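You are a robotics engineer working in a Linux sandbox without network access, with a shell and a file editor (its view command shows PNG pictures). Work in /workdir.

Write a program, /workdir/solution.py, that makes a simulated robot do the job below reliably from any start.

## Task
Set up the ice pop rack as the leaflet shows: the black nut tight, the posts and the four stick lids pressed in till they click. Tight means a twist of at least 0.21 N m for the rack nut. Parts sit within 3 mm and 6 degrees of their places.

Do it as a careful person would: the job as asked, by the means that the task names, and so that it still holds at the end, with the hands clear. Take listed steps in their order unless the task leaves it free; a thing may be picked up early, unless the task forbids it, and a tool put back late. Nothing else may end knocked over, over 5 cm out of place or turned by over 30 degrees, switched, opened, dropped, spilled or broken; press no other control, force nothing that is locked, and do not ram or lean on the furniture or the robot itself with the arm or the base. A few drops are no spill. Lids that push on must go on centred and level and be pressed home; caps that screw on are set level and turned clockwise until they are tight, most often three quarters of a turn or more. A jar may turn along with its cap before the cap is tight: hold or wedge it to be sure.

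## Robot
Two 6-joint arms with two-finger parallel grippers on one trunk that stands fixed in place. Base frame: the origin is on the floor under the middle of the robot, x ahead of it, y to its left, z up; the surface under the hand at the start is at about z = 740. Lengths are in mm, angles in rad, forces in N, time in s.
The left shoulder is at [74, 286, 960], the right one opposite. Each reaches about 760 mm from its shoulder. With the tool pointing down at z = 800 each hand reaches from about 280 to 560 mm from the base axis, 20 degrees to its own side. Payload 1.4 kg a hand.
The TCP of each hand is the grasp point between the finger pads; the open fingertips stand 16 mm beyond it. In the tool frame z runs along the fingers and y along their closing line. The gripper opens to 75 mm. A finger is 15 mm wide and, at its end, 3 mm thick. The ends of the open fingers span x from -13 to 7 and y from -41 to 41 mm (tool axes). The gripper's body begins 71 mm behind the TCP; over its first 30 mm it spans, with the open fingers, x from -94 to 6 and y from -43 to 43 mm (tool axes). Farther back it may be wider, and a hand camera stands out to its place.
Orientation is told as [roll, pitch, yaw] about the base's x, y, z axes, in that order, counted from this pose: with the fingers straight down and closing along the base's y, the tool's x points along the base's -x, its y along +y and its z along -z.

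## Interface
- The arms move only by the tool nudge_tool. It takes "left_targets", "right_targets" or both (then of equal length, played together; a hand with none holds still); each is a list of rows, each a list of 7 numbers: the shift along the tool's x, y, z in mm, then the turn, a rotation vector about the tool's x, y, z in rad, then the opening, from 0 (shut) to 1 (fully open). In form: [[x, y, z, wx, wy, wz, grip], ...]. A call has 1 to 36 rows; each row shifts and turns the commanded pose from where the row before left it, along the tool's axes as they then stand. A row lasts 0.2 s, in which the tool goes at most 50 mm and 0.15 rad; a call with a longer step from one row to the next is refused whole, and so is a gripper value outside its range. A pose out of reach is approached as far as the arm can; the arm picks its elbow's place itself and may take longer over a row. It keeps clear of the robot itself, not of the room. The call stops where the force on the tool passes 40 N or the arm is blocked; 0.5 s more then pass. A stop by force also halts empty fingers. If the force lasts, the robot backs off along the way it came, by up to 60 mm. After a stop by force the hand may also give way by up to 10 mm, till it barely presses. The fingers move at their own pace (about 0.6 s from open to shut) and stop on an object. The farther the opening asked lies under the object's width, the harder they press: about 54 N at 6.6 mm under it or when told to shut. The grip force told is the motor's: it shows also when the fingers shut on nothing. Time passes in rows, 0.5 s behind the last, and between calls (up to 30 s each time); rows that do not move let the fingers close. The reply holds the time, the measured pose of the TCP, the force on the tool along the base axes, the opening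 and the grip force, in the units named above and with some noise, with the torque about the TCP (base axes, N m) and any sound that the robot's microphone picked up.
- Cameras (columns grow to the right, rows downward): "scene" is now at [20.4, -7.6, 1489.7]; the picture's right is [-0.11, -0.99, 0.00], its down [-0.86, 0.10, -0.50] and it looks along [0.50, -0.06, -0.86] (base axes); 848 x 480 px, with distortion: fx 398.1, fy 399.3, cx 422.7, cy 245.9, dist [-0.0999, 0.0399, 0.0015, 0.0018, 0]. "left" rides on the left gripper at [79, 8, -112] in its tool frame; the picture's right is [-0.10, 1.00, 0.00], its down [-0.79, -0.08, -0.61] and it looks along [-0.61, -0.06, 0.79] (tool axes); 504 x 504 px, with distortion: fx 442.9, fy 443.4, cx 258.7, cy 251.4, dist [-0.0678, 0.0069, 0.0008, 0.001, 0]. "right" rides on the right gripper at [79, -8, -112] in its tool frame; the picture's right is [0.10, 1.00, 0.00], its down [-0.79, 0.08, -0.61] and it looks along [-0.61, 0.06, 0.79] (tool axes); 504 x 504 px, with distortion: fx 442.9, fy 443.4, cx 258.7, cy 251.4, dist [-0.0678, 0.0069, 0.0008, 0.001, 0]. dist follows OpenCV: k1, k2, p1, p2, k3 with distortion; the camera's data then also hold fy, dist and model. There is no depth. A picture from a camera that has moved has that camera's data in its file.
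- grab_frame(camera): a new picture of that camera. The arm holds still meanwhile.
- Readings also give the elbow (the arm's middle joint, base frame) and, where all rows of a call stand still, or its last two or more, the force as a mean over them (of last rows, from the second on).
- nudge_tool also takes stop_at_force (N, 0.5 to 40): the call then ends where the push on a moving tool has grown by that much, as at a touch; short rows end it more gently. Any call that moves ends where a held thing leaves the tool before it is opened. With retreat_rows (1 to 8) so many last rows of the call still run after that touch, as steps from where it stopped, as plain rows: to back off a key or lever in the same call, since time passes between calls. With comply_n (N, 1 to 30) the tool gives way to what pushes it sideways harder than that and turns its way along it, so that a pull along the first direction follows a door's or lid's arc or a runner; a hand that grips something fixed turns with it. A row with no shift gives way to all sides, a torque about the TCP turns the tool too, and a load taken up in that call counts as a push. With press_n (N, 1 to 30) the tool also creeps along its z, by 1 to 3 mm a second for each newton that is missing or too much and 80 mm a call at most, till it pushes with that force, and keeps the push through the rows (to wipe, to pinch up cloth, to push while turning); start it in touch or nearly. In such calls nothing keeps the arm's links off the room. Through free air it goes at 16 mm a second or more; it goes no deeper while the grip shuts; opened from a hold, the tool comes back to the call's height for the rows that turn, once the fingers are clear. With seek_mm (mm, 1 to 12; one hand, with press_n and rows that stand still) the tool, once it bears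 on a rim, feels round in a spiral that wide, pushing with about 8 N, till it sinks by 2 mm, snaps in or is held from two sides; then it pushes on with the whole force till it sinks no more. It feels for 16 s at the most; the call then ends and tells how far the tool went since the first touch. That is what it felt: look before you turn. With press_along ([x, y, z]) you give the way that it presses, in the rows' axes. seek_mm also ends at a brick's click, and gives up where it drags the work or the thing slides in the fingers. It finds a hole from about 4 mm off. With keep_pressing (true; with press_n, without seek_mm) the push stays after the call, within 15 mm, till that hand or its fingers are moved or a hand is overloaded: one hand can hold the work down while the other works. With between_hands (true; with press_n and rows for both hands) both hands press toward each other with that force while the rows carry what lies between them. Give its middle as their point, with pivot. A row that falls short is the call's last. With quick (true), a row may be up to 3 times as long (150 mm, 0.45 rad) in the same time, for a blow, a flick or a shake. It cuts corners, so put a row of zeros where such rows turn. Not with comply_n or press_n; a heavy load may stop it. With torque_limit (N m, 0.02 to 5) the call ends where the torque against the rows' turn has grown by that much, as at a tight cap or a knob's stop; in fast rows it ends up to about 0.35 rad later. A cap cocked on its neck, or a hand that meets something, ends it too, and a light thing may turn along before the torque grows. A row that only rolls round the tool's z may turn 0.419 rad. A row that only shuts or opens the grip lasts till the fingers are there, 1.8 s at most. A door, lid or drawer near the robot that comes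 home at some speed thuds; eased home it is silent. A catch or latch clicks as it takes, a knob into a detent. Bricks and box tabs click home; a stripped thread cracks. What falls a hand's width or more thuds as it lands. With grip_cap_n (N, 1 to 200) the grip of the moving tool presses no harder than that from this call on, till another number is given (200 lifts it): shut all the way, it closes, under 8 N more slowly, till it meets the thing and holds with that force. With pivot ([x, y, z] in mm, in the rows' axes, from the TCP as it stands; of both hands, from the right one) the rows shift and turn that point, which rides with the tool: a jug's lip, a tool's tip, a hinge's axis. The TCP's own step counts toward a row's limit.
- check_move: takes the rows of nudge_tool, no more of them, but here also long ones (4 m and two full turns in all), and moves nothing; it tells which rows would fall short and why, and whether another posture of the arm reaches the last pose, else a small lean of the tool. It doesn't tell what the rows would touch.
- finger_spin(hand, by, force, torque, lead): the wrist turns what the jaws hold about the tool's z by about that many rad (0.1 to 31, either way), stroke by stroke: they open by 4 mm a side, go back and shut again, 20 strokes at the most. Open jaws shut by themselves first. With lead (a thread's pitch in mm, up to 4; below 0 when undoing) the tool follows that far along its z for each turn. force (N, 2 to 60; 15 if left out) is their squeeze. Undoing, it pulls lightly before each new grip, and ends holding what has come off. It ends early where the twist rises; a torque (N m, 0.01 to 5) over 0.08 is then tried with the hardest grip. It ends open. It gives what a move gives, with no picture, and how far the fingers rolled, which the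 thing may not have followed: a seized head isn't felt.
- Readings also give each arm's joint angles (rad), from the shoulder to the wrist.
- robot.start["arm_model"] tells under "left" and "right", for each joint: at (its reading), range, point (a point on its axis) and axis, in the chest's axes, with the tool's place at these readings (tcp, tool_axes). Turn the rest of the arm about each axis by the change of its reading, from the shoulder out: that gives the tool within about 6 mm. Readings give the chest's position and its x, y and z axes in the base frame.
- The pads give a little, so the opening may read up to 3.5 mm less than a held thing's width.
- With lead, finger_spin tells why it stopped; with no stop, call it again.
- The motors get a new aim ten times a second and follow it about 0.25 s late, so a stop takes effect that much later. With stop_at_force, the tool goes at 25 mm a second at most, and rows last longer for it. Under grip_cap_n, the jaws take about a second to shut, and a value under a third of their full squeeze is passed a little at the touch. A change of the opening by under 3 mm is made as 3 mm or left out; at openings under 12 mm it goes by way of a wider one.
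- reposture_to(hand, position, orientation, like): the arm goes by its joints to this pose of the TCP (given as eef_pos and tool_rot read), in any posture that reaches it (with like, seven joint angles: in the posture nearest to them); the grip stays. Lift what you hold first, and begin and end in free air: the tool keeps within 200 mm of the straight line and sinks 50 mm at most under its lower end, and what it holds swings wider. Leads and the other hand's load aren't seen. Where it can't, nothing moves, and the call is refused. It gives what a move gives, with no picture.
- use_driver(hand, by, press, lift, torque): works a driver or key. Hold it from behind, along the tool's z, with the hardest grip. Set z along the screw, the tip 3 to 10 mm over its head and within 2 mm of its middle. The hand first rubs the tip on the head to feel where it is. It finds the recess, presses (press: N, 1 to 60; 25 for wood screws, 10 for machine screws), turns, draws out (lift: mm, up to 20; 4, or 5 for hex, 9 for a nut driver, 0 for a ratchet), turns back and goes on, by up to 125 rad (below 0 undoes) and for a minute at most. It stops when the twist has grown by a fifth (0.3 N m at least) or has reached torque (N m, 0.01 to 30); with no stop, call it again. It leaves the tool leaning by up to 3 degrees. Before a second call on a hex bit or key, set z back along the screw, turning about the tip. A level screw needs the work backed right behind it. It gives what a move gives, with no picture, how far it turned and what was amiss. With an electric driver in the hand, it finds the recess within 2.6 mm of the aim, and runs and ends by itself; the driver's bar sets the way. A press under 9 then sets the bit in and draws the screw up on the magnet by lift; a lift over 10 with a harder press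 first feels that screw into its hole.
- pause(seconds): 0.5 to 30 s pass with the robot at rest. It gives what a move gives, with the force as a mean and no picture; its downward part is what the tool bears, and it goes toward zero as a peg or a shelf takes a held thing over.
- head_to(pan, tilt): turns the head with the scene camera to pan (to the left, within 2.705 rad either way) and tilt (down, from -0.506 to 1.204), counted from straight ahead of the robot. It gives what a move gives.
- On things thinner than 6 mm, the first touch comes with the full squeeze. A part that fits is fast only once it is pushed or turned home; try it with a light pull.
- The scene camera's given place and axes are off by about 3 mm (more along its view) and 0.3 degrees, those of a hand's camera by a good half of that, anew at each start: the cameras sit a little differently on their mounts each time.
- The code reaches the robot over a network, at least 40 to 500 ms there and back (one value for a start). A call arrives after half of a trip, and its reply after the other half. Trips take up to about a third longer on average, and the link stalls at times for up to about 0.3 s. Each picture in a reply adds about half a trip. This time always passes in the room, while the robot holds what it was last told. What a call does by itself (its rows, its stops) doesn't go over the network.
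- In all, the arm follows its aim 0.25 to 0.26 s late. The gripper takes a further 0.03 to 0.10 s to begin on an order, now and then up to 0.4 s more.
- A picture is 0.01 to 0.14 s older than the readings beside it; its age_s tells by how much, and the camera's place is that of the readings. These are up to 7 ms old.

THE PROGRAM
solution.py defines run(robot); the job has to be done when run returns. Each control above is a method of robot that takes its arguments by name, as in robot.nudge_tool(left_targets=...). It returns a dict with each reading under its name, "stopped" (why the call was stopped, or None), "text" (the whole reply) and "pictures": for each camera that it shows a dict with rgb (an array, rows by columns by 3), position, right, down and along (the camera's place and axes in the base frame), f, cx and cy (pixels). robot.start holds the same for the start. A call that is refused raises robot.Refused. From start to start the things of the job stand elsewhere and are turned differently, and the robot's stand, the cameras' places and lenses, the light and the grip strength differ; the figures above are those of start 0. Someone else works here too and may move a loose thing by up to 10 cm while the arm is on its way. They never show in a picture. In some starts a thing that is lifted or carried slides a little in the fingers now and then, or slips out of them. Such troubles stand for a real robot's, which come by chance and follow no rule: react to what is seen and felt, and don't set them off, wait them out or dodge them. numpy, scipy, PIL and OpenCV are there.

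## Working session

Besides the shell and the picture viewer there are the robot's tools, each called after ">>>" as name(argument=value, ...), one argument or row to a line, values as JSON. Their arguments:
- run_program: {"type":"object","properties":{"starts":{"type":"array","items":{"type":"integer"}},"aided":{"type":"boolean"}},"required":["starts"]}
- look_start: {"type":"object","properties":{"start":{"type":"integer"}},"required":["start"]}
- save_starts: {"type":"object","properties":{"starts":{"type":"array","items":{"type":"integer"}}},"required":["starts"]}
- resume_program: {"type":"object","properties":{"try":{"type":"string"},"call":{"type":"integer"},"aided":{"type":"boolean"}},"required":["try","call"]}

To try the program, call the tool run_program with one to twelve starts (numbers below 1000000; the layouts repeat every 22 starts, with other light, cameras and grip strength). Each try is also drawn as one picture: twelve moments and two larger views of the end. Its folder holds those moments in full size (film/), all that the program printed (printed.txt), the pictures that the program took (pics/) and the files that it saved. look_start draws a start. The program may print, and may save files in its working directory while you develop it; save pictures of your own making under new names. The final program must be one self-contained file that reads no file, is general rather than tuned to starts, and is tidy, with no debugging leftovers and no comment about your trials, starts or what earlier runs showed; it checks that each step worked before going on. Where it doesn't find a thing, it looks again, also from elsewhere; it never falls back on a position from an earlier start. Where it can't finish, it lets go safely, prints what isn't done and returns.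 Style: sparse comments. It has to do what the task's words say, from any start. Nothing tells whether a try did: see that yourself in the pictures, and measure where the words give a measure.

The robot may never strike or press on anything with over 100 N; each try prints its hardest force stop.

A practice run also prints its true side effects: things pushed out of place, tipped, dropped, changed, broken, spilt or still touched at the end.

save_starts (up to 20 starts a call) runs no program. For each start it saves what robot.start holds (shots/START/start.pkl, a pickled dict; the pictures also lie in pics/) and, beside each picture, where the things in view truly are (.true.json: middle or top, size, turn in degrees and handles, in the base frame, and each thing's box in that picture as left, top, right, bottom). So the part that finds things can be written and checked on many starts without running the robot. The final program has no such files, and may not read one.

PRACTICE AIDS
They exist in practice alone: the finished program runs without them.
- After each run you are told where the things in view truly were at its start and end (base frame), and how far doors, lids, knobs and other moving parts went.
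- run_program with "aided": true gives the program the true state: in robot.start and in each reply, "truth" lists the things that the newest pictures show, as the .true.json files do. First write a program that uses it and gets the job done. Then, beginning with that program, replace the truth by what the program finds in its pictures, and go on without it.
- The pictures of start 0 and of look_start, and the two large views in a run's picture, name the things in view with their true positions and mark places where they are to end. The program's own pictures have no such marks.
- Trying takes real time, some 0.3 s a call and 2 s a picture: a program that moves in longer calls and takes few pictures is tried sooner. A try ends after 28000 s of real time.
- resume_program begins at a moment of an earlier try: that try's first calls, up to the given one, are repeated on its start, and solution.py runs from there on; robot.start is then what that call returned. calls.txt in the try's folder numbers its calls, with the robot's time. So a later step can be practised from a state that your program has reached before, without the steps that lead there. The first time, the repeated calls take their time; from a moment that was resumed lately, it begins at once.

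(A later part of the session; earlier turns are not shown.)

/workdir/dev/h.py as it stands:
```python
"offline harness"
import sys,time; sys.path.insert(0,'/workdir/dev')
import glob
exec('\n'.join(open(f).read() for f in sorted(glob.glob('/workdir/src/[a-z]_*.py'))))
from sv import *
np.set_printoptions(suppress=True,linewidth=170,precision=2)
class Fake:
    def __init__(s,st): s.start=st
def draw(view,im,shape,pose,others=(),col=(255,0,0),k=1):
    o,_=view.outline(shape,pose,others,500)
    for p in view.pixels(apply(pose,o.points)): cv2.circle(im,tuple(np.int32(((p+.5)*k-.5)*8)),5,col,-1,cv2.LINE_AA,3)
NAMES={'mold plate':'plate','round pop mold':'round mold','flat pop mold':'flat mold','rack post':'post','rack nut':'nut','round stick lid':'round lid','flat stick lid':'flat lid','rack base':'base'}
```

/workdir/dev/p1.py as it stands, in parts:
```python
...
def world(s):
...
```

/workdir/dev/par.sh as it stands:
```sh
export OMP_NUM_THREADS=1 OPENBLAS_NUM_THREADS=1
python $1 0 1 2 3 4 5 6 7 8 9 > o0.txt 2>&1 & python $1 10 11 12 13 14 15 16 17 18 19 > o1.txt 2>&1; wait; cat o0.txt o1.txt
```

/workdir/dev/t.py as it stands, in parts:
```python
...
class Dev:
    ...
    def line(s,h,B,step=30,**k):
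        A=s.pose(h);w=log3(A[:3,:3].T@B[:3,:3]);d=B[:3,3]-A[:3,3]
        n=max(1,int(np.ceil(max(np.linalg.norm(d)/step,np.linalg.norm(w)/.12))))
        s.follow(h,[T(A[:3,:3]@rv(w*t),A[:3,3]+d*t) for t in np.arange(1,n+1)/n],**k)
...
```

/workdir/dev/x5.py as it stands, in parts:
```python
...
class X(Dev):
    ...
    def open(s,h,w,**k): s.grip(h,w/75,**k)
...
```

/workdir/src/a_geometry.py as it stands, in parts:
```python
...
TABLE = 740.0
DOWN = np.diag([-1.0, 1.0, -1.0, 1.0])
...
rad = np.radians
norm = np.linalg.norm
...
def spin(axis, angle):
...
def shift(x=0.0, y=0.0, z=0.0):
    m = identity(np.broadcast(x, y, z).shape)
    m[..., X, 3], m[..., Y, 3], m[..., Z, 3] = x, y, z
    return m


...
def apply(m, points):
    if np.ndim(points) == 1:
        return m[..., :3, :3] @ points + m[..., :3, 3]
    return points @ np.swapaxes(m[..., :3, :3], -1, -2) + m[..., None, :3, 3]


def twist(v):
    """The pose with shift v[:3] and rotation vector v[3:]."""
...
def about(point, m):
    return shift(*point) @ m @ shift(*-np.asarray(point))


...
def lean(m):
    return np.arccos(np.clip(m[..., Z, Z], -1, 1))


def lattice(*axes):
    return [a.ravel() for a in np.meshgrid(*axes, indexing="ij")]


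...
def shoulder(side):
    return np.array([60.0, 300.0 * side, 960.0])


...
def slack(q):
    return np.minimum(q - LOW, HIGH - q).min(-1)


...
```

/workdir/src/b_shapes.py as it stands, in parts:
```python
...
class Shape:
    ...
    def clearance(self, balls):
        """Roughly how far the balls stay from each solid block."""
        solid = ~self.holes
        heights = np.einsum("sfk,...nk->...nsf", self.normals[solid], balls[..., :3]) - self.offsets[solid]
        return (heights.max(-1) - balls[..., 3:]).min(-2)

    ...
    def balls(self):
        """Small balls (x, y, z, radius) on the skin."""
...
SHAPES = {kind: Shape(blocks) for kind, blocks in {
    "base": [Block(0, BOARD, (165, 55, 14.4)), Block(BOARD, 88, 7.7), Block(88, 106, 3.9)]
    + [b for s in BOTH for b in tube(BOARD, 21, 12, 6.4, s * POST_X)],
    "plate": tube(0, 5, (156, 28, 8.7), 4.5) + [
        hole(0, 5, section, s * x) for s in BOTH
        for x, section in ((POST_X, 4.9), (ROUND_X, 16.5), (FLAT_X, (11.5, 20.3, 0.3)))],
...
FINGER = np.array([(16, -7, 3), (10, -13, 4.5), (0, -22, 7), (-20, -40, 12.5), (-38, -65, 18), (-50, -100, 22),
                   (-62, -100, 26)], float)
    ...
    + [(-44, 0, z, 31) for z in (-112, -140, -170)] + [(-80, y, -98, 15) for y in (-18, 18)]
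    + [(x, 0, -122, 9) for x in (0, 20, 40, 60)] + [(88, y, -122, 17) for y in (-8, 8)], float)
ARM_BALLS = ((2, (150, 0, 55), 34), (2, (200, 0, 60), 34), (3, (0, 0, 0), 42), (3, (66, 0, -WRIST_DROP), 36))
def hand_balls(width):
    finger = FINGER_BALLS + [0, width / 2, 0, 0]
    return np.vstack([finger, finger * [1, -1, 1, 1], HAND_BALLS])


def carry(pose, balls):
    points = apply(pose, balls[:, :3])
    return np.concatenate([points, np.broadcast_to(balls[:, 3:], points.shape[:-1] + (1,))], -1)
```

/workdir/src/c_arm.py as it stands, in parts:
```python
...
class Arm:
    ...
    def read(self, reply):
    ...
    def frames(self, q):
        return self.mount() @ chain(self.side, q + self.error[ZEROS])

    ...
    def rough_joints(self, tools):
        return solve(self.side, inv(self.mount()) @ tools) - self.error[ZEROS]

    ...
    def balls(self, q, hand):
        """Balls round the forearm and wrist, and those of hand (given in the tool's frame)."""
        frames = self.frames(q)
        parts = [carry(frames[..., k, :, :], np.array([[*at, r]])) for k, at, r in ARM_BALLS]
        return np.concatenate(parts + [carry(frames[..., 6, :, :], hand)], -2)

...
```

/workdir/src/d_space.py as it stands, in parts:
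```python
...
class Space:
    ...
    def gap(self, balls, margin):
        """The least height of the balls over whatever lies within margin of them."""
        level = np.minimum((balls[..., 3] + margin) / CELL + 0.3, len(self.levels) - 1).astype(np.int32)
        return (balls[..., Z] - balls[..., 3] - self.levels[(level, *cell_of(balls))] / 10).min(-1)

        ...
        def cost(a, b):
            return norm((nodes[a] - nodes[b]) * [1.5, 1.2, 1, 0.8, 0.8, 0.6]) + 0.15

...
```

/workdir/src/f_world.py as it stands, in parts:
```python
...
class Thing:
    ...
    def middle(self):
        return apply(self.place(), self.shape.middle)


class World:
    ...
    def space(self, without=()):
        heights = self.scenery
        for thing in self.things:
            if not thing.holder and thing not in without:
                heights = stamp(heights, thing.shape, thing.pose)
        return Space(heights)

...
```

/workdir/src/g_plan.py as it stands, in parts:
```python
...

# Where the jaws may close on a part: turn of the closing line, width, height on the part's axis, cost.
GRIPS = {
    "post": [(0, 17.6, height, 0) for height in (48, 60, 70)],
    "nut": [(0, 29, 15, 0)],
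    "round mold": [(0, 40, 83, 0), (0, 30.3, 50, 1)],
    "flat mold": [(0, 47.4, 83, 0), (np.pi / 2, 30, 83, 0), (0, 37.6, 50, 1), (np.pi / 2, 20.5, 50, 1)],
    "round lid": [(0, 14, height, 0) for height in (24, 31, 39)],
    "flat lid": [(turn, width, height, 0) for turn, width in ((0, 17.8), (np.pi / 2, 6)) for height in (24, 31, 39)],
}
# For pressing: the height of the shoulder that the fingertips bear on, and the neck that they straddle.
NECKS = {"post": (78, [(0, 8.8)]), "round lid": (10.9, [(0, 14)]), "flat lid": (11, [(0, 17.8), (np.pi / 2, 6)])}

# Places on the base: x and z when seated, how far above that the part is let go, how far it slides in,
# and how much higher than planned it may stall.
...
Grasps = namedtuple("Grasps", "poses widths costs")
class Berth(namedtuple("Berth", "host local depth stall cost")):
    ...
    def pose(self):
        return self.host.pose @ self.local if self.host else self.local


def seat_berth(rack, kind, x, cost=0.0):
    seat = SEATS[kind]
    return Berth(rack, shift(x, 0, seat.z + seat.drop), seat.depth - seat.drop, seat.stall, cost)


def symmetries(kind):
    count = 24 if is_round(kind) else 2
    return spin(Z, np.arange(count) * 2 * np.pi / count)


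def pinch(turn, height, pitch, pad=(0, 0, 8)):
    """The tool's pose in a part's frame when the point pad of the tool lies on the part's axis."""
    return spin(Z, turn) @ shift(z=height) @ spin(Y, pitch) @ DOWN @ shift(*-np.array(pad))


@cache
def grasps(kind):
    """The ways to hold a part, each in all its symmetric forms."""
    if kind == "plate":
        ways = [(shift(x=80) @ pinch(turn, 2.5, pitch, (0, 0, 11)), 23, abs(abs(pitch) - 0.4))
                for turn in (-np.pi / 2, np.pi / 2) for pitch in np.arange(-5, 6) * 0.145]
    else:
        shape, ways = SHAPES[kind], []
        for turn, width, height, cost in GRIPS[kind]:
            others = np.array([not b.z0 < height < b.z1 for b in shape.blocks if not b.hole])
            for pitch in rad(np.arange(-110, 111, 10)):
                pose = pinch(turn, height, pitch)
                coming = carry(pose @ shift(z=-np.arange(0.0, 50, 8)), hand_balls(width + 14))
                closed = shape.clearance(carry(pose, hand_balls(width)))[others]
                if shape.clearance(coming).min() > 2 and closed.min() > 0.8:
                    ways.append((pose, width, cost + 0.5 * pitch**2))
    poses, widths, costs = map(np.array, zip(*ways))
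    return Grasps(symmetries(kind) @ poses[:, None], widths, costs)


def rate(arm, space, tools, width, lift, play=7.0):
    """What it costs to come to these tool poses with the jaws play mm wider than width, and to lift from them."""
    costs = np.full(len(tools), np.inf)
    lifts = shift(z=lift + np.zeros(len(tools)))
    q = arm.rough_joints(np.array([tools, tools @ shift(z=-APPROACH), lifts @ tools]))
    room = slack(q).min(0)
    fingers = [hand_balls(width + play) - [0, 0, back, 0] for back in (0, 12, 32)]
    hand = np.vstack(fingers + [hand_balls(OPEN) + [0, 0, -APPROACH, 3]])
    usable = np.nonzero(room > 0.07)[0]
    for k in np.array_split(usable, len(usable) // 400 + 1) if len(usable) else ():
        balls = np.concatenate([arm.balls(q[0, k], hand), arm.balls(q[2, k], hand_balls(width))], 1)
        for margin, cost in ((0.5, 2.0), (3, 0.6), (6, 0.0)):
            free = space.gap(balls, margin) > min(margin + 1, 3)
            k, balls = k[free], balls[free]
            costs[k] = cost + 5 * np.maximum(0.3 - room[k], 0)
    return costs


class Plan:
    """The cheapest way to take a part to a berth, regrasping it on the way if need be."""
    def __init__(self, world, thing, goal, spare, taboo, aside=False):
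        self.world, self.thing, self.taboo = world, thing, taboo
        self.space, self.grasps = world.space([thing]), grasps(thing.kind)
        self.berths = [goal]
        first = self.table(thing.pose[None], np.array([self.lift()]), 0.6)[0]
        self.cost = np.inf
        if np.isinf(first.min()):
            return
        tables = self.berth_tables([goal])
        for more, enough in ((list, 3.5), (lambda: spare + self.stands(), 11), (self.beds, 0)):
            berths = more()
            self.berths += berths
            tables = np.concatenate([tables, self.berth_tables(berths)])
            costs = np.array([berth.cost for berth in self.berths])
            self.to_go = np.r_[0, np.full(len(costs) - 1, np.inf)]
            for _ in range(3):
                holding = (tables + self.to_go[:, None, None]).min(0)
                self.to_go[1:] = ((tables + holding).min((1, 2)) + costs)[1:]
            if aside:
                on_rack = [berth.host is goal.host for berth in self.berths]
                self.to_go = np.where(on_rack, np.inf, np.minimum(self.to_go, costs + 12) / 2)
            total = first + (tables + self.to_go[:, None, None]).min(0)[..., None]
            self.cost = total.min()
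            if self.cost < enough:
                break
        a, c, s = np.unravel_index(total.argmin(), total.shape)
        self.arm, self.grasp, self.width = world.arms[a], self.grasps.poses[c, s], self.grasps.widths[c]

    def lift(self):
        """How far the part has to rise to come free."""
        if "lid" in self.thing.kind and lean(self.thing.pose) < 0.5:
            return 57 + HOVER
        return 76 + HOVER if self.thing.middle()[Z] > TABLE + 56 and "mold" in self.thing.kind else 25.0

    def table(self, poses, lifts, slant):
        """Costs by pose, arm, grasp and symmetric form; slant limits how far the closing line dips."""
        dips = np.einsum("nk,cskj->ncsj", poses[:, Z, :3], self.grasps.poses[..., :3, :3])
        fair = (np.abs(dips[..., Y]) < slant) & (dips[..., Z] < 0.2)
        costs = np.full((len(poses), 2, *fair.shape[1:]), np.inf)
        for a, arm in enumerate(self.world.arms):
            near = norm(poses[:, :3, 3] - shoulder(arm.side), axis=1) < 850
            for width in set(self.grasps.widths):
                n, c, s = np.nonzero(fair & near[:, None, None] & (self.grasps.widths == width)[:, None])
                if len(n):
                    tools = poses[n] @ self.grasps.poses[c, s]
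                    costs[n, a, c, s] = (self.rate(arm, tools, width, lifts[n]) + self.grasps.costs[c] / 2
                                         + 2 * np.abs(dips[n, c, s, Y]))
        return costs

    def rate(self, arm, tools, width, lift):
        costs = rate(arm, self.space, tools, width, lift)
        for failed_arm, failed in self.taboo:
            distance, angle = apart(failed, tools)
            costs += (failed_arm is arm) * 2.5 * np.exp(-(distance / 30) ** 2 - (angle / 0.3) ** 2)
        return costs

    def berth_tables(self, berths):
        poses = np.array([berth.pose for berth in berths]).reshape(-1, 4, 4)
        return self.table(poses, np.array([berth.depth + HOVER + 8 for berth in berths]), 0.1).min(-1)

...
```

View /workdir/start0/pics/000_scene.png

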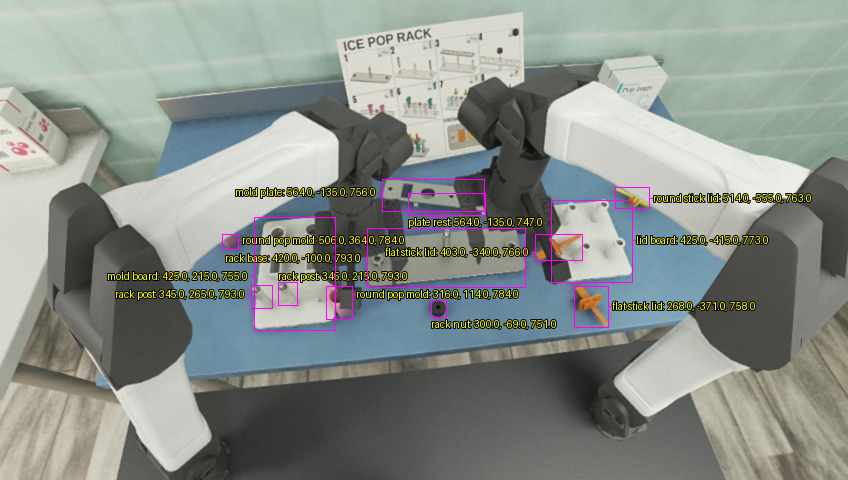

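```bash
cd /workdir/dev; cat v2.py; cat > p2.py <<'E'
from p1 import *
s=int(sys.argv[1]); w=world(s); rack=w.all('base')[0]
for t in w.things: print(t.kind,t.middle(),'lean %.0f'%np.degrees(lean(t.pose)),t.pose[:3,2], 'low %.1f'%apply(t.pose,t.shape.corners)[:,2].min())
for kind in ('round lid','flat lid'):
  for t in w.all(kind):
    p=Plan(w,t,seat_berth(rack,kind,SEATS[kind].xs[0]),[],[])
    first=p.table(t.pose[None],np.array([p.lift()]),.6)[0]
    print(kind,t.middle(),p.cost,'first',np.isfinite(first).sum(),first.min(), len(p.grasps.poses))
    if np.isfinite(first.min()):
        T=p.berth_tables(p.berths); print(len(p.berths),'goal classes',np.isfinite(T[0]).sum(),'first classes',np.isfinite(first.min(-1)).sum())
E
python p2.py 0
```

```text
from h import *
def load(s):
    st,log=survey(s); w=World(Fake(st)); views=[]
    for l in log:
        a=w.arms[l['hand']=='right']; a.q=l['q']; a.width=l['width']; views.append(View(a,l['pic'])); views[-1].rgb=l['pic']['rgb']
    return w,views
def show(w,views,path='a.png',size=420):
    ims=[]
    for v in views:
        w.attend(v); im=v.rgb.copy()
        for t in w.things: draw(v,im,t.shape,t.pose,w.in_front(v,t.shape,t.pose,t),(255,0,0) if t in v.used else (0,0,0))
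        ims.append(im[:380])
    sheet(ims,4,path); cv2.imwrite(path,cv2.resize(cv2.imread(path),None,fx=size/504,fy=size/504,interpolation=cv2.INTER_AREA))
if __name__=='__main__':
    for k in TINTS: print(k,[round(np.degrees(lean(r))) for r in rests(k)])
    s=int(sys.argv[1]); w,views=load(s)
    for kind in ('base','mold board','lid board','plate'):
        t=time.time(); th=w.find_flat(kind,views); print(kind,th and (th.middle(),np.degrees(heading(th.pose)).round(1),sum(th in v.used for v in views)),round(time.time()-t,1))
    w.digest(views,w.things)
    for kind in list(TINTS)[1:]:
        t=time.time(); w.find_parts(kind,views); print(kind,[(th.middle(),np.degrees(lean(th.pose)).round(1),sum(th in v.used for v in views)) for th in w.all(kind)],round(time.time()-t,1))
    for t in truths(s): print(t['name'],t['centre'],t['yaw'],t['tilt'])
    show(w,views)
base [ 419.22 -103.76  792.99] lean 0 [ 0. -0.  1.] low 739.9
mold board [423.51 212.41 754.79] lean 0 [-0. -0.  1.] low 739.9
lid board [ 423.55 -419.08  773.02] lean 0 [-0.  0.  1.] low 740.0
plate [ 562.89 -138.38  756.48] lean 0 [0. 0. 1.] low 754.0
nut [298.41 -72.97 751.92] lean 0 [-0.  0.  1.] low 740.9
round mold [314.41 110.17 783.92] lean 0 [-0. -0.  1.] low 739.9
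round mold [505.27 363.39 781.94] lean 0 [-0.  0.  1.] low 737.9
flat mold [622.12  89.63 782.99] lean 0 [-0.  0.  1.] low 739.0
flat mold [673.99 176.79 781.46] lean 0 [-0. -0.  1.] low 737.4
round lid [ 594.96 -336.42  761.12] lean 111 [ 0.93 -0.06 -0.36] low 736.5
round lid [ 513.48 -559.56  762.36] lean 110 [-0.33 -0.88 -0.33] low 739.1
flat lid [ 266.14 -375.6   758.86] lean 107 [ 0.94  0.17 -0.29] low 740.5
flat lid [ 401.83 -344.25  765.56] lean 115 [-0.19  0.89 -0.42] low 741.1
post [343.51 212.33 793.12] lean 0 [-0. -0.  1.] low 749.4
post [343.46 262.33 793.13] lean 0 [-0. -0.  1.] low 749.4
plate rest [ 562.89 -138.38  746.98] lean 0 [0. 0. 1.] low 740.0
round lid [ 594.96 -336.42  761.12] inf first 0 inf 52
round lid [ 513.48 -559.56  762.36] 4.632470897110539 first 1 3.02882055580758 52
5 goal classes 86 first classes 1
flat lid [ 266.14 -375.6   758.86] inf first 0 inf 100
flat lid [ 401.83 -344.25  765.56] inf first 2 2.9200589747542773 100
313 goal classes 91 first classes 2
```

```bash
cd /workdir/dev; cat > p3.py <<'E'
from p1 import *
s=int(sys.argv[1]); w=world(s); rack=w.all('base')[0]
for kind in ('round lid','flat lid'):
  G=grasps(kind)
  L={}
  for P,wd in zip(G.poses[:,0],G.widths):
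      pad=apply(P,np.array([0,0,8.])); t=np.pi/2 if wd==6 else 0
      z=(spin(Z,-t)@P)[:3,2]
      L.setdefault((wd,round(pad[2])),[]).append(round(np.degrees(np.arctan2(-z[0],-z[2]))))
  for k,v in L.items(): print(kind,k,v)
  for t in w.all(kind):
    sp=w.space([t]); tools=t.pose@G.poses
    fair=(np.abs(tools[...,2,1])<.6)&(tools[...,2,2]<.2)
    for arm in w.arms:
        q=arm.rough_joints(np.array([tools,tools@shift(z=-APPROACH),shift(z=25)@tools])); room=slack(q).min(0)
        ok=fair&(room>.07)
        print(t.middle(),arm.name,fair.sum(),ok.sum())
        for c,s_ in np.argwhere(ok)[:0]: pass
        if ok.sum():
            g=np.array([sp.gap(arm.balls(q[0,c,s_],hand_balls(G.widths[c]+7)),.5) for c,s_ in np.argwhere(ok)])
            print('   gaps',np.sort(g)[::-1][:12])
E
python p3.py 0
```

```text
round lid (np.int64(14), 24) [-90, -80, -70, -60, -50, -40, -30, -20, -10, 0, 10, 20, 30, 40]
round lid (np.int64(14), 31) [-110, -100, -90, -80, -70, -60, -50, -40, -30, -20, -10, 0, 10, 20, 30, 40, 50, 60]
round lid (np.int64(14), 39) [-110, -100, -90, -80, -70, -60, -50, -40, -30, -20, -10, 0, 10, 20, 30, 40, 50, 60, 70, 80]
[ 594.96 -336.42  761.12] left 221 0
[ 594.96 -336.42  761.12] right 221 0
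[ 513.48 -559.56  762.36] left 245 0
[ 513.48 -559.56  762.36] right 245 23
   gaps [ 1.93  1.48  0.42 -0.34 -0.41 -1.01 -1.19 -1.95 -2.25 -2.68 -3.09 -3.31]
flat lid (np.float64(17.8), 24) [-90, -80, -70, -60, -50, -40, -30, -20, -10, 0, 10, 20, 30]
flat lid (np.float64(17.8), 31) [-110, -100, -90, -80, -70, -60, -50, -40, -30, -20, -10, 0, 10, 20, 30, 40, 50, 60]
flat lid (np.float64(17.8), 39) [-110, -100, -90, -80, -70, -60, -50, -40, -30, -20, -10, 0, 10, 20, 30, 40, 50, 60, 70, 80]
flat lid (np.float64(6.0), 24) [-90, -80, -70, -60, -50, -40, -30, -20, -10, 0, 10, 20, 30]
flat lid (np.float64(6.0), 31) [-100, -90, -80, -70, -60, -50, -40, -30, -20, -10, 0, 10, 20, 30, 40, 50, 60]
flat lid (np.float64(6.0), 39) [-110, -100, -90, -80, -70, -60, -50, -40, -30, -20, -10, 0, 10, 20, 30, 40, 50, 60, 70]
[ 266.14 -375.6   758.86] left 48 0
[ 266.14 -375.6   758.86] right 48 11
   gaps [ -4.13 -18.94 -19.98 -29.53 -34.18 -37.93 -40.23 -47.42 -49.43 -51.74 -60.7 ]
[ 401.83 -344.25  765.56] left 42 11
   gaps [ -10.91  -14.3   -38.11  -41.51  -64.55  -67.94  -86.45  -89.42  -92.81 -108.99 -111.96]
[ 401.83 -344.25  765.56] right 42 21
   gaps [  2.67   1.7    1.24  -0.72  -1.69  -1.73  -2.58  -2.69  -7.9  -11.53 -13.62 -17.01]
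```

```bash
cd /workdir; python - <<'E'
import re
s=open('src/g_plan.py').read()
old=s[s.index('# Where the jaws may close'):s.index('# For pressing')]
new='''# Where the jaws may close on a part: turn of the closing line, width, height on the part's axis,
# how far the fingertips reach past that, and a cost.
ALONG, ACROSS = 0.0, np.pi / 2
GRIPS = {
    "post": [(ALONG, 17.6, height, 8, 0) for height in (48, 60, 70)] + [(ALONG, 17.6, 48, 4, 1)],
    "nut": [(ALONG, 29, 15, 8, 0)],
    "round mold": [(ALONG, 40, 83, 8, 0), (ALONG, 30.3, 50, 8, 1)],
    "flat mold": [(ALONG, 47.4, 83, 8, 0), (ACROSS, 30, 83, 8, 0), (ALONG, 37.6, 50, 6, 1), (ACROSS, 20.5, 50, 8, 1)],
    "round lid": [(ALONG, 14, height, 5, 0) for height in (24, 32, 41)] + [(ALONG, 6.2, -24, 8, 1)],
    "flat lid": [(turn, width, height, 5, 0) for turn, width in ((ALONG, 17.8), (ACROSS, 6)) for height in (24, 32, 41)]
    + [(ALONG, 10, -24, 8, 1), (ACROSS, 3, -24, 8, 1)],
}
'''
s=s.replace(old,new)
s=s.replace('''NECKS = {"post": (78, [(0, 8.8)]), "round lid": (10.9, [(0, 14)]), "flat lid": (11, [(0, 17.8), (np.pi / 2, 6)])}''',
'''NECKS = {"post": (78, [(ALONG, 8.8)]), "round lid": (10.9, [(ALONG, 14)]), "flat lid": (11, [(ALONG, 17.8), (ACROSS, 6)])}''')
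s=s.replace('''def pinch(turn, height, pitch, pad=(0, 0, 8)):
    """The tool's pose in a part's frame when the point pad of the tool lies on the part's axis."""
    return spin(Z, turn) @ shift(z=height) @ spin(Y, pitch) @ DOWN @ shift(*-np.array(pad))''','''def pinch(turn, height, pitch, past):
    """The tool's pose in a part's frame when the fingertips reach so far past a point on the part's axis."""
    return spin(Z, turn) @ shift(z=height) @ spin(Y, pitch) @ DOWN @ shift(z=past - FINGER[0, 0])''')
s=s.replace('pinch(turn, 2.5, pitch, (0, 0, 11))','pinch(turn, 2.5, pitch, 5)').replace('for turn in (-np.pi / 2, np.pi / 2) for pitch','for turn in (-ACROSS, ACROSS) for pitch')
s=s.replace('for turn, width, height, cost in GRIPS','for turn, width, height, past, cost in GRIPS')
s=s.replace('''rad(np.arange(-110, 111, 10)):
                pose = pinch(turn, height, pitch)''','''rad(np.arange(-150, 151, 10)):
                pose = pinch(turn, height, pitch, past)''')
s=s.replace('cost + 0.5 * pitch**2','cost + 0.5 * min(pitch**2, 3)')
open('src/g_plan.py','w').write(s)
E
cd dev; python p3.py 0; time python p1.py 0
```

```text
round lid (np.float64(14.0), 23) [-100]
round lid (np.float64(14.0), 24) [-90]
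round lid (np.float64(14.0), 25) [-80, -70]
round lid (np.float64(14.0), 26) [-60, -50, -40, 40, 50]
round lid (np.float64(14.0), 27) [-30, -20, -10, 0, 10, 20, 30]
round lid (np.float64(14.0), 31) [-110, -100]
round lid (np.float64(14.0), 32) [-90]
round lid (np.float64(14.0), 33) [-80, -70, 70]
round lid (np.float64(14.0), 34) [-60, -50, -40, 40, 50, 60]
round lid (np.float64(14.0), 35) [-30, -20, -10, 0, 10, 20, 30]
round lid (np.float64(14.0), 39) [-130]
round lid (np.float64(14.0), 40) [-120, -110, -100]
round lid (np.float64(14.0), 41) [-90]
round lid (np.float64(14.0), 42) [-80, -70, -60, 60, 70, 80]
round lid (np.float64(14.0), 43) [-50, -40, 40, 50]
round lid (np.float64(14.0), 44) [-30, -20, -10, 0, 10, 20, 30]
round lid (np.float64(6.2), -24) [-150, -140, -130, -120, -110, -100, 50, 60, 70, 80, 90, 100, 110, 120, 130, 140, 150]
[ 594.96 -336.42  761.12] left 341 0
[ 594.96 -336.42  761.12] right 341 15
   gaps [19.9  19.35 19.06 18.37 18.22 17.82 17.67 17.52 17.37 17.31 17.24 16.75]
[ 513.48 -559.56  762.36] left 365 0
[ 513.48 -559.56  762.36] right 365 60
   gaps [20.69 20.69 19.71 19.71 19.63 19.63 19.09 18.96 18.96 18.79 18.54 18.45]
flat lid (np.float64(17.8), 24) [-90]
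flat lid (np.float64(17.8), 25) [-80, -70]
flat lid (np.float64(17.8), 26) [-60, -50, -40, 40, 50]
flat lid (np.float64(17.8), 27) [-30, -20, -10, 0, 10, 20, 30]
flat lid (np.float64(17.8), 31) [-110, -100]
flat lid (np.float64(17.8), 32) [-90]
flat lid (np.float64(17.8), 33) [-80, -70, 70]
flat lid (np.float64(17.8), 34) [-60, -50, -40, 40, 50, 60]
flat lid (np.float64(17.8), 35) [-30, -20, -10, 0, 10, 20, 30]
flat lid (np.float64(17.8), 39) [-130]
flat lid (np.float64(17.8), 40) [-120, -110, -100]
flat lid (np.float64(17.8), 41) [-90, 90]
flat lid (np.float64(17.8), 42) [-80, -70, -60, 60, 70, 80]
flat lid (np.float64(17.8), 43) [-50, -40, 40, 50]
flat lid (np.float64(17.8), 44) [-30, -20, -10, 0, 10, 20, 30]
flat lid (np.float64(6.0), 24) [-90]
flat lid (np.float64(6.0), 25) [-80, -70]
flat lid (np.float64(6.0), 26) [-60, -50, -40, 40, 50]
flat lid (np.float64(6.0), 27) [-30, -20, -10, 0, 10, 20, 30]
flat lid (np.float64(6.0), 31) [-110, -100]
flat lid (np.float64(6.0), 32) [-90]
flat lid (np.float64(6.0), 33) [-80, -70, 70]
flat lid (np.float64(6.0), 34) [-60, -50, -40, 40, 50, 60]
flat lid (np.float64(6.0), 35) [-30, -20, -10, 0, 10, 20, 30]
flat lid (np.float64(6.0), 40) [-120, -110, -100]
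flat lid (np.float64(6.0), 41) [-90]
flat lid (np.float64(6.0), 42) [-80, -70, -60, 60, 70]
flat lid (np.float64(6.0), 43) [-50, -40, 40, 50]
flat lid (np.float64(6.0), 44) [-30, -20, -10, 0, 10, 20, 30]
flat lid (np.float64(10.0), -24) [-150, -140, -130, -120, -110, -100, 50, 60, 70, 80, 90, 100, 110, 120, 130, 140, 150]
flat lid (np.float64(3.0), -24) [-180, -180, -180, -180, -180, -180, 0, 0, 0, 45, 180, 180, 180, 180, 180, 180]
[ 266.14 -375.6   758.86] left 71 0
[ 266.14 -375.6   758.86] right 71 16
   gaps [ 16.9   15.62   0.58  -1.42  -2.82 -17.56 -24.48 -24.54 -27.13 -31.31 -35.34 -37.93]
[ 401.83 -344.25  765.56] left 67 12
   gaps [  -9.63  -13.44  -33.89  -37.28  -41.1   -60.82  -64.21  -68.03  -86.2   -89.59  -93.41 -109.26]
[ 401.83 -344.25  765.56] right 67 38
   gaps [18.59 18.51 17.54 16.65 16.54 15.97 12.42  8.18  5.22  4.76  4.17  3.94]
0 17s post R30(0.1)> | post L0(0.0)> | plate R25(0.0)> | nut R10(0.0)> | rmold L20(0.1)> | rmold L40(0.2)> | fmold R60(1.9)> | fmold L70(0.7)> | rlid R90(5.7)>base R20(0.1)> | rlid R150(10.0)>lie R80(1.0)> | flid R110(11.9)>lie R80(4.9)>lid  R20(0.1)> | flid R110(14.0)>lie R80(4.8)>lid  R10(0.0)> 
real	0m17.894s
user	0m17.799s
sys	0m0.323s
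```

```bash
cd /workdir/dev; time sh par.sh p1.py
```

```text
0 19s post R30(0.1)> | post L0(0.0)> | plate R25(0.0)> | nut R10(0.0)> | rmold L20(0.1)> | rmold L40(0.2)> | fmold R60(1.9)> | fmold L70(0.7)> | rlid R90(5.7)>base R20(0.1)> | rlid R150(10.0)>lie R80(1.0)> | flid R110(11.9)>lie R80(4.9)>lid  R20(0.1)> | flid R110(14.0)>lie R80(4.8)>lid  R10(0.0)> 
1 12s post L40(0.2)> | post L0(0.0)> | plate L25(0.0)> | nut L20(0.1)> | rmold R20(0.1)> | rmold L20(0.1)> | fmold L40(0.2)> | fmold L30(0.7)> | rlid R60(1.0)> | rlid R100(9.6)>lie R60(0.5)> | flid R90(11.4)>lie R80(4.5)>lid  R10(0.0)> | flid R140(11.7)>lie R80(4.6)>lid  R30(0.1)> 
2 10s post L40(0.2)> | post L0(0.0)> | plate FAIL| nut L10(0.9)> | rmold R20(0.1)> | rmold R20(0.1)> | fmold L40(0.6)> | fmold L20(0.1)> | rlid R20(0.3)> | rlid R70(1.9)> | flid R60(6.3)>base R30(0.1)> | flid R140(11.9)>lie R80(4.9)>lid  R10(0.0)> 
3 16s clear flat lid R100(5.3)>lie | post L30(0.1)> | post L0(0.0)> | plate L25(0.0)> | nut L20(0.1)> | rmold R10(0.0)> | rmold L0(0.0)> | fmold L10(0.0)> | fmold L30(0.1)> | rlid R80(8.1)>lie R60(0.6)> | rlid R70(9.7)>lie R60(0.5)> | flid R70(6.1)>lid  R20(0.1)> | flid R80(5.0)>lid  R10(0.0)> 
4 8s clear flat lid R50(2.4)>lid  | post L30(0.1)> | post L0(0.0)> | clear flat lid FAIL| plate L25(0.0)> | nut L20(0.1)> | rmold L30(0.1)> | rmold L20(0.1)> | fmold L30(0.2)> | fmold R30(0.1)> | rlid R90(2.5)> | rlid R60(8.9)>lie L80(1.0)> | flid R60(1.0)> | flid FAIL
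5 14s post R60(0.5)> | post L20(0.1)> | plate R42(0.3)> | nut L40(2.2)> | rmold L50(0.4)> | rmold L50(0.4)> | fmold L50(0.4)> | fmold R40(0.3)> | rlid R60(9.0)>lie R80(1.0)> | rlid R150(9.9)>lie L80(1.0)> | flid R60(5.9)>base R40(0.2)> | flid L80(11.0)>lie R80(4.5)>lid  R20(0.1)> 
6 11s clear flat mold FAIL| post L30(0.1)> | post L0(0.0)> | clear round lid R150(6.4)>lie | plate L25(0.0)> | nut L10(0.0)> | rmold R20(0.1)> | rmold L10(0.0)> | fmold L40(0.8)> | fmold FAIL| rlid R80(1.0)> | rlid R130(9.5)>lie L60(0.5)> | flid R80(5.3)>lid  R40(0.2)> | flid R60(10.1)>lie R80(4.0)> 
7 10s clear flat lid R80(3.0)>lid  | post L40(0.2)> | post L0(0.0)> | plate L25(0.0)> | nut R0(0.0)> | rmold L20(0.1)> | rmold L30(0.1)> | fmold L40(0.2)> | fmold L40(0.8)> | rlid R80(1.2)> | rlid R110(9.5)>lie L60(0.5)> | flid R20(0.1)> | flid FAIL
8 12s post L40(0.2)> | post L0(0.0)> | clear round lid R70(6.2)>lie | plate FAIL| nut FAIL| rmold R20(0.1)> | rmold L20(0.1)> | fmold L50(2.4)> | fmold L20(0.1)> | rlid R80(1.0)> | rlid R90(2.3)> | flid R110(10.9)>lie R80(4.9)>lid  R20(0.1)> | flid R80(8.3)>lie L80(1.9)> 
9 8s post R20(0.1)> | post L0(0.0)> | plate R25(0.0)> | nut R0(0.0)> | rmold R10(0.0)> | rmold R40(0.2)> | fmold L50(2.4)> | fmold L20(0.1)> | rlid R60(0.6)> | rlid R80(7.3)>lid  R10(0.0)> | flid R90(12.2)>lie R80(5.1)>lid  R10(0.0)> | flid FAIL
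10 17s post L10(0.0)> | post L0(0.0)> | plate L25(0.0)> | nut L0(0.0)> | rmold L10(0.0)> | rmold L90(7.5)>lie L30(0.1)> | fmold L20(0.1)> | fmold L20(0.1)> | rlid L60(9.3)>lie L60(0.8)> | rlid R70(9.2)>lie R60(0.5)> | flid R70(7.3)>lid  R40(0.2)> | flid R140(10.4)>lie R80(2.1)> 
11 17s post L30(0.1)> | post L0(0.0)> | plate L25(0.0)> | nut L20(0.1)> | rmold L20(0.1)> | rmold L10(0.0)> | fmold L30(0.1)> | fmold L10(0.0)> | rlid R70(9.0)>lie R60(0.5)> | rlid R120(11.5)>lie R60(0.6)> | flid R60(5.7)>base R20(0.1)> | flid FAIL
12 20s post R20(0.1)> | post L0(0.0)> | clear round lid R60(5.2)>lie | plate R17(0.1)> | nut R10(0.0)> | rmold R20(0.1)> | rmold L50(0.4)> | fmold L0(3.2)>stand R20(0.2)> | fmold L40(0.2)> | rlid R80(1.7)> | rlid R110(9.5)>lie L60(0.5)> | flid R140(11.7)>lie L80(4.6)>base R20(0.1)> | flid R100(12.1)>lie R80(5.1)>lid  R20(0.1)> 
13 19s post R20(0.1)> | post L0(0.0)> | clear round lid R80(5.7)>lie | plate L25(0.0)> | nut L30(0.4)> | rmold R0(0.0)> | rmold L40(0.2)> | fmold R10(0.0)> | fmold L100(7.3)>lie R40(0.2)> | rlid R60(1.3)> | rlid R70(4.0)> | flid R100(12.1)>lie R80(5.1)>lid  R10(0.0)> | flid R70(10.0)>lie L80(1.0)> 
14 16s post R30(0.1)> | post L0(0.0)> | plate L25(0.0)> | nut R40(2.4)> | rmold R0(0.0)> | rmold R0(0.0)> | fmold L40(0.2)> | fmold L0(3.3)> | rlid R110(8.5)>lie R60(0.5)> | rlid R110(9.1)>lie R60(0.5)> | flid R80(5.2)>lid  R10(0.0)> | flid R80(7.2)>lid  R0(0.0)> 
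15 15s post L30(0.1)> | post L0(0.0)> | clear flat lid R100(6.3)>lie | plate L42(2.3)> | nut L50(2.4)> | rmold L30(0.1)> | rmold L20(0.1)> | fmold L40(0.6)> | fmold L30(0.7)> | rlid R90(9.8)>lie R80(1.0)> | rlid R140(10.1)>lie L80(1.0)> | flid L60(3.9)>base L50(0.4)> | flid R80(4.9)>lid  R50(0.4)> 
16 18s post L20(0.1)> | post L0(0.0)> | plate L25(0.0)> | nut L10(0.0)> | rmold L20(0.1)> | rmold L20(0.1)> | fmold R20(0.1)> | fmold L10(0.0)> | rlid R110(9.2)>lie R60(0.8)> | rlid L100(9.5)>lie L60(0.5)> | flid R100(11.7)>lie R80(4.7)>lid  R40(0.2)> | flid L150(8.8)>lie R80(1.8)> 
17 9s post L10(0.0)> | post L0(0.0)> | clear round lid R50(5.0)>lie | plate L25(0.0)> | nut L0(0.0)> | rmold L10(0.0)> | rmold L0(0.0)> | fmold L20(0.1)> | fmold L40(0.2)> | rlid R40(0.3)> | rlid R60(0.6)> | flid R110(12.3)>lie R80(5.3)>lid  R30(0.1)> | flid FAIL
18 21s post R30(0.1)> | post L0(0.0)> | plate L25(0.0)> | nut R20(0.1)> | rmold L40(0.2)> | rmold L120(7.9)>lie L50(0.4)> | fmold R20(0.1)> | fmold R0(0.0)> | rlid R80(2.2)> | rlid R70(9.2)>lie R60(0.5)> | flid R110(10.5)>lie R80(4.5)>lid  R10(0.0)> | flid R140(8.9)>lie L80(1.9)> 
19 21s clear flat mold R40(2.1)>stand | post R40(0.2)> | post L0(0.0)> | plate R17(0.1)> | nut L20(0.1)> | rmold R30(0.1)> | rmold L20(0.1)> | fmold L20(0.1)> | fmold L40(0.2)> | rlid R60(8.7)>lie R60(0.7)> | rlid R80(3.4)> | flid R110(11.1)>lie R80(5.1)>lid  R30(0.1)> | flid R100(11.6)>lie R80(4.6)>lid  R10(0.0)> 
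real	5m38.737s
user	9m59.987s
sys	0m2.353s
```

```bash
cd /workdir/dev; cat > p4.py <<'E'
from p1 import *
for a in sys.argv[1:]:
  s,kind=a.split(':'); s=int(s); w=world(s); rack=w.all('base')[0]; G=grasps(kind)
  print('==',s,'rack',rack.middle())
  for t in w.all(kind):
    sp=w.space([t]); tools=t.pose@G.poses
    fair=(np.abs(tools[...,2,1])<.6)&(tools[...,2,2]<.2)
    p=Plan(w,t,seat_berth(rack,kind,SEATS[kind].xs[0]),[],[])
    print(kind,t.middle(),'z axis',t.pose[:3,2],'y axis',t.pose[:3,1],'low %.1f'%apply(t.pose,t.shape.corners)[:,2].min(),'cost',p.cost)
    print('  goal classes',np.isfinite(p.berth_tables(p.berths[:1])).sum())
    for arm in w.arms:
        q=arm.rough_joints(np.array([tools,tools@shift(z=-APPROACH),shift(z=25)@tools])); room=slack(q).min(0)
        ok=fair&(room>.07)
        if ok.sum():
            g=np.array([sp.gap(arm.balls(q[0,c,s_],hand_balls(G.widths[c]+7)),.5) for c,s_ in np.argwhere(ok)])
            print('  ',arm.name,fair.sum(),ok.sum(),'gaps',np.sort(g)[::-1][:8])
        else: print('  ',arm.name,'room',room[fair].max())
E
python p4.py 2:plate 8:plate 8:nut "6:flat mold" "4:flat lid" "7:flat lid" "9:flat lid" "11:flat lid" "17:flat lid"
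```

```text
== 2 rack [421.64 -49.42 792.91]
plate [560.91  -6.89 756.44] z axis [ 0. -0.  1.] y axis [ 1.   -0.07 -0.  ] low 753.9 cost 0.18088515971750158
  goal classes 19
   left 44 4 gaps [  3.93   3.37   2.95 -47.25]
   right 44 5 gaps [  2.95  -4.17 -22.92 -43.43 -47.25]
== 8 rack [472.15 -45.04 792.96]
plate [618.56   3.1  756.46] z axis [ 0. -0.  1.] y axis [ 1.   -0.03 -0.  ] low 753.9 cost 0.18150488388150432
  goal classes 14
   left 44 2 gaps [3.39 2.97]
   right 44 2 gaps [-43.51 -65.34]
== 8 rack [472.15 -45.04 792.96]
nut [468.58 238.4  753.14] z axis [-0.  0.  1.] y axis [ 0.02  1.   -0.  ] low 742.1 cost inf
  goal classes 28
   left 504 159 gaps [1.25 1.25 1.25 0.25 0.25 0.25 0.25 0.16]
   right 504 30 gaps [ -1.27 -11.06 -11.07 -11.07 -38.08 -38.08 -38.09 -38.09]
== 6 rack [421.1    2.28 792.95]
flat mold [555.89 236.25 783.63] z axis [-0. -0.  1.] y axis [-0.98  0.22 -0.  ] low 739.6 cost 0.022038516368241005
  goal classes 38
   left 112 11 gaps [74.4  73.39 73.31 72.64 72.62 72.46 72.11 71.86]
   right 112 4 gaps [-17.78 -41.66 -69.61 -74.66]
flat mold [384.71 162.19 755.32] z axis [ 0.17 -0.98  0.1 ] y axis [ 0.99  0.17 -0.01] low 742.9 cost inf
  goal classes 39
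   left 51 27 gaps [ -9.15  -9.53  -9.79  -9.92 -10.05 -10.13 -10.59 -10.73]
   right 51 11 gaps [ -9.41 -13.62 -21.74 -44.79 -46.22 -47.82 -52.55 -74.27]
== 4 rack [472.33  52.02 792.89]
flat lid [569.35  -8.72 761.72] z axis [-0.92 -0.36 -0.13] y axis [ 0.36 -0.93  0.04] low 743.9 cost 0.4534920996959714
  goal classes 88
   left 77 20 gaps [ 9.45  4.44  3.58  0.31 -0.06 -0.46 -2.36 -3.53]
   right 77 16 gaps [ 9.45  5.37  4.44  3.58  1.32  0.54 -0.06 -0.46]
flat lid [647.92 -66.01 757.67] z axis [ 0.82 -0.49 -0.29] y axis [0.52 0.86 0.01] low 739.2 cost inf
  goal classes 88
   left room -1.0187825364801193
   right room -0.021428850406791877
== 7 rack [413.18 -47.48 792.97]
flat lid [ 497.36 -193.97  758.71] z axis [ 0.93 -0.34  0.17] y axis [0.32 0.94 0.13] low 741.9 cost 1.2413137643316507
  goal classes 78
   left 89 3 gaps [ -2.31 -13.37 -40.18]
   right 89 18 gaps [ 3.1   2.16  1.62  1.26  0.67  0.52  0.3  -0.04]
flat lid [ 604.29 -178.35  759.25] z axis [-0.42  0.87 -0.28] y axis [-0.9  -0.44 -0.01] low 740.8 cost inf
  goal classes 78
   left 71 14 gaps [-24.89 -27.41 -50.36 -52.59 -55.11 -77.25 -79.48 -81.99]
   right room 0.019054361940262055
== 9 rack [ 365.88 -154.45  792.98]
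flat lid [ 291.9  -441.54  763.24] z axis [-0.57  0.76 -0.31] y axis [-0.74 -0.64 -0.2 ] low 741.4 cost 8.969983387795807
  goal classes 88
   left room -1.1231538030677708
   right 73 7 gaps [ 13.34  12.78  12.74  12.65  11.71  10.91 -29.56]
flat lid [ 254.49 -265.01  759.25] z axis [-0.95 -0.13 -0.28] y axis [ 0.14 -0.99 -0.03] low 740.4 cost 8.985081124919326
  goal classes 88
   left room -1.1231538030677708
   right 71 7 gaps [ 16.97  15.97  15.22  10.66   5.7   -8.72 -31.15]
== 11 rack [360.92 -50.94 793.02]
flat lid [ 274.01 -463.62  758.41] z axis [ 0.17 -0.95 -0.27] y axis [ 0.98  0.18 -0.  ] low 740.2 cost 1.0297427721678396
  goal classes 85
   left room -1.1197043999599097
   right 71 22 gaps [16.4  16.18 15.49 14.82  5.    4.11  4.09  3.87]
flat lid [ 409.12 -432.18  761.12] z axis [-0.91 -0.3  -0.28] y axis [ 0.32 -0.95 -0.03] low 742.3 cost 6.171609556125297
  goal classes 85
   left room -1.1197043999599097
   right 71 23 gaps [19.11 18.85 18.11 18.   17.39 17.04  4.54  3.44]
== 17 rack [357.97  44.69 793.06]
flat lid [184.2   21.68 761.13] z axis [-0.4   0.87 -0.29] y axis [-0.9  -0.43 -0.03] low 742.2 cost inf
  goal classes 95
   left 71 9 gaps [ -22.27  -23.37  -27.99  -42.7   -44.27  -59.52  -73.   -115.97]
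   right 71 17 gaps [ 16.99  -1.34 -14.45 -33.   -53.82 -60.54 -64.56 -78.86]
flat lid [ 203.32 -269.08  764.95] z axis [-0.7   0.64 -0.31] y axis [-0.68 -0.73  0.03] low 746.0 cost 8.037787016534839
  goal classes 95
   left 71 18 gaps [ -55.12  -81.8  -103.1  -104.57 -109.13 -112.35 -113.12 -113.7 ]
   right 71 28 gaps [  13.27   10.93   -5.64   -6.84  -17.08  -32.86  -49.02 -108.98]
```

```bash
cd /workdir; python - <<'E'
s=open('src/g_plan.py').read()
old=s[s.index('GRIPS = {'):s.index('# For pressing')]
new='''GRIPS = {
    "post": [(ALONG, 17.6, height, 8, 0) for height in (48, 60, 70)] + [(ALONG, 17.6, height, 4, 1) for height in (25, 60)],
    "nut": [(ALONG, 29, 15, 8, 0), (ALONG, 29, 16, 4, 1)],
    "round mold": [(ALONG, 40, 83, 8, 0), (ALONG, 30.3, 50, 6, 1), (ALONG, 27, 20, 6, 1.5)],
    "flat mold": [(ALONG, 47.4, 83, 8, 0), (ACROSS, 30, 83, 8, 0), (ALONG, 37.6, 50, 5, 1), (ACROSS, 20.5, 50, 8, 1),
                  (ALONG, 35.3, 20, 4, 1.5), (ACROSS, 17.8, 20, 8, 1.5)],
    "round lid": [(ALONG, 14, height, 5, 0) for height in (24, 32, 41)] + [(ALONG, 6.2, -24, 8, 1)],
    "flat lid": [(turn, width, height, 5, 0) for turn, width in ((ALONG, 17.8), (ACROSS, 6)) for height in (24, 32, 41)]
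    + [(ALONG, 10, -24, 8, 1), (ACROSS, 3, -24, 8, 1)],
}
# Crooked ways of coming at a part, which the closing jaws then turn into line.
SKEW_TURNS = np.c_[np.zeros((9, 3)), np.array(lattice([0, -0.42, 0.42], [0], [0, -0.42, 0.42])).T]
SKEWS = about((0, 0, 10), twist(SKEW_TURNS))
'''
s=s.replace(old,new)
old=s[s.index('@cache\ndef grasps'):s.index('def rate(')]
new='''def plate_grasps():
    """Through its holes, at its end, or across its width."""
    for x, width, turns, pitches, cost in ((80, 23, (-ACROSS, ACROSS), 5, 0), (135.3, 41.5, (-ACROSS, ACROSS), 5, 1.5),
                                           (40, 56, (0, np.pi), 6, 2), (120, 56, (0, np.pi), 6, 3)):
        for turn in turns:
            for pitch in 0.145 * np.arange(-pitches, pitches + 1):
                costs = np.r_[cost + abs(abs(pitch) - 0.4), np.full(len(SKEWS) - 1, np.inf)]
                yield shift(x=x) @ pinch(turn, 2.5, pitch, 5), width, costs


def part_grasps(kind):
    shape = SHAPES[kind]
    for turn, width, height, past, cost in GRIPS[kind]:
        others = np.array([not b.z0 < height < b.z1 for b in shape.blocks if not b.hole])
        jaws = [carry(shift(z=-np.arange(0.0, 50, 12)), hand_balls(width + play)).reshape(-1, 4) for play in (14, 26)]
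        for pitch in rad(np.arange(-150, 151, 10)):
            pose = pinch(turn, height, pitch, past)
            closed = shape.clearance(carry(pose, hand_balls(width)))[others]
            if closed.min() > 0.8 and shape.clearance(carry(pose, jaws[0])).min() > 2:
                crooked = np.where(shape.clearance(carry(pose @ SKEWS[1:], jaws[1])).min(-1) > 2, 14, np.inf)
                yield pose, width, cost + 0.5 * min(pitch**2, 3) + np.r_[0, crooked]


@cache
def grasps(kind):
    """The ways to hold a part, each in all its symmetric forms and with a cost for each skew."""
    poses, widths, costs = map(np.array, zip(*(plate_grasps() if kind == "plate" else part_grasps(kind))))
    return Grasps(symmetries(kind) @ poses[:, None], widths, costs)


'''
s=s.replace(old,new)
s=s.replace("free = space.gap(balls, margin) > min(margin + 1, 3)","free = space.gap(balls, margin) > min(margin, 3)")
s=s.replace("first = self.table(thing.pose[None], np.array([self.lift()]), 0.6)[0]",
"""start = shift(z=max(TABLE - apply(thing.pose, thing.shape.corners)[:, Z].min(), 0)) @ thing.pose
        first = np.array([self.table(start[None], np.array([self.lift()]), 0.65, k)[0] for k in range(len(SKEWS))])""")
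s=s.replace("""        a, c, s = np.unravel_index(total.argmin(), total.shape)
        self.arm, self.grasp, self.width = world.arms[a], self.grasps.poses[c, s], self.grasps.widths[c]
""","""        k, a, c, s = np.unravel_index(total.argmin(), total.shape)
        self.arm, self.grasp, self.width = world.arms[a], self.grasps.poses[c, s], self.grasps.widths[c]
        self.skew = SKEWS[k]
""")
old=s[s.index('    def table(self'):s.index('    def rate(self')]
new='''    def table(self, poses, lifts, slant, skew=0):
        """Costs by pose, arm, grasp and symmetric form; slant limits how far the closing line dips."""
        forms, own = self.grasps.poses @ SKEWS[skew], self.grasps.costs[:, skew] / 2
        dips = np.einsum("nk,cskj->ncsj", poses[:, Z, :3], forms[..., :3, :3])
        fair = (np.abs(dips[..., Y]) < slant) & (dips[..., Z] < 0.2) & np.isfinite(own)[:, None]
        costs = np.full((len(poses), 2, *fair.shape[1:]), np.inf, np.float32)
        for a, arm in enumerate(self.world.arms):
            near = norm(poses[:, :3, 3] - shoulder(arm.side), axis=1) < 850
            for width in set(self.grasps.widths):
                n, c, s = np.nonzero(fair & near[:, None, None] & (self.grasps.widths == width)[:, None])
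                if len(n):
                    costs[n, a, c, s] = (self.rate(arm, poses[n] @ forms[c, s], width + 12 * (skew > 0), lifts[n])
                                         + own[c] + 2 * np.abs(dips[n, c, s, Y]))
        return costs

'''
s=s.replace(old,new)
open('src/g_plan.py','w').write(s)
s=open('src/b_shapes.py').read()
s=s.replace("+ [(88, y, -122, 17) for y in (-8, 8)], float)","+ [(88, 0, -122, 9)], float)")
open('src/b_shapes.py','w').write(s)
s=open('src/c_arm.py').read()
s=s.replace("""        return np.concatenate(parts + [carry(frames[..., 6, :, :], hand)], -2)""","""        camera = [[(88, 8 * self.side, -122, 17)][0]]
        return np.concatenate(parts + [carry(frames[..., 6, :, :], np.vstack([camera, hand]))], -2)""").replace("[[(88, 8 * self.side, -122, 17)][0]]","(88, 8 * self.side, -122, 17)")
open('src/c_arm.py','w').write(s)
E
grep -n "def rate" -A18 src/g_plan.py | head -20
```

```text
93:def rate(arm, space, tools, width, lift, play=7.0):
94-    """What it costs to come to these tool poses with the jaws play mm wider than width, and to lift from them."""
95-    costs = np.full(len(tools), np.inf)
96-    lifts = shift(z=lift + np.zeros(len(tools)))
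97-    q = arm.rough_joints(np.array([tools, tools @ shift(z=-APPROACH), lifts @ tools]))
98-    room = slack(q).min(0)
99-    fingers = [hand_balls(width + play) - [0, 0, back, 0] for back in (0, 12, 32)]
100-    hand = np.vstack(fingers + [hand_balls(OPEN) + [0, 0, -APPROACH, 3]])
101-    usable = np.nonzero(room > 0.07)[0]
102-    for k in np.array_split(usable, len(usable) // 400 + 1) if len(usable) else ():
103-        balls = np.concatenate([arm.balls(q[0, k], hand), arm.balls(q[2, k], hand_balls(width))], 1)
104-        for margin, cost in ((0.5, 2.0), (3, 0.6), (6, 0.0)):
105-            free = space.gap(balls, margin) > min(margin, 3)
106-            k, balls = k[free], balls[free]
107-            costs[k] = cost + 5 * np.maximum(0.3 - room[k], 0)
108-    return costs
109-
110-
111-class Plan:
--
```

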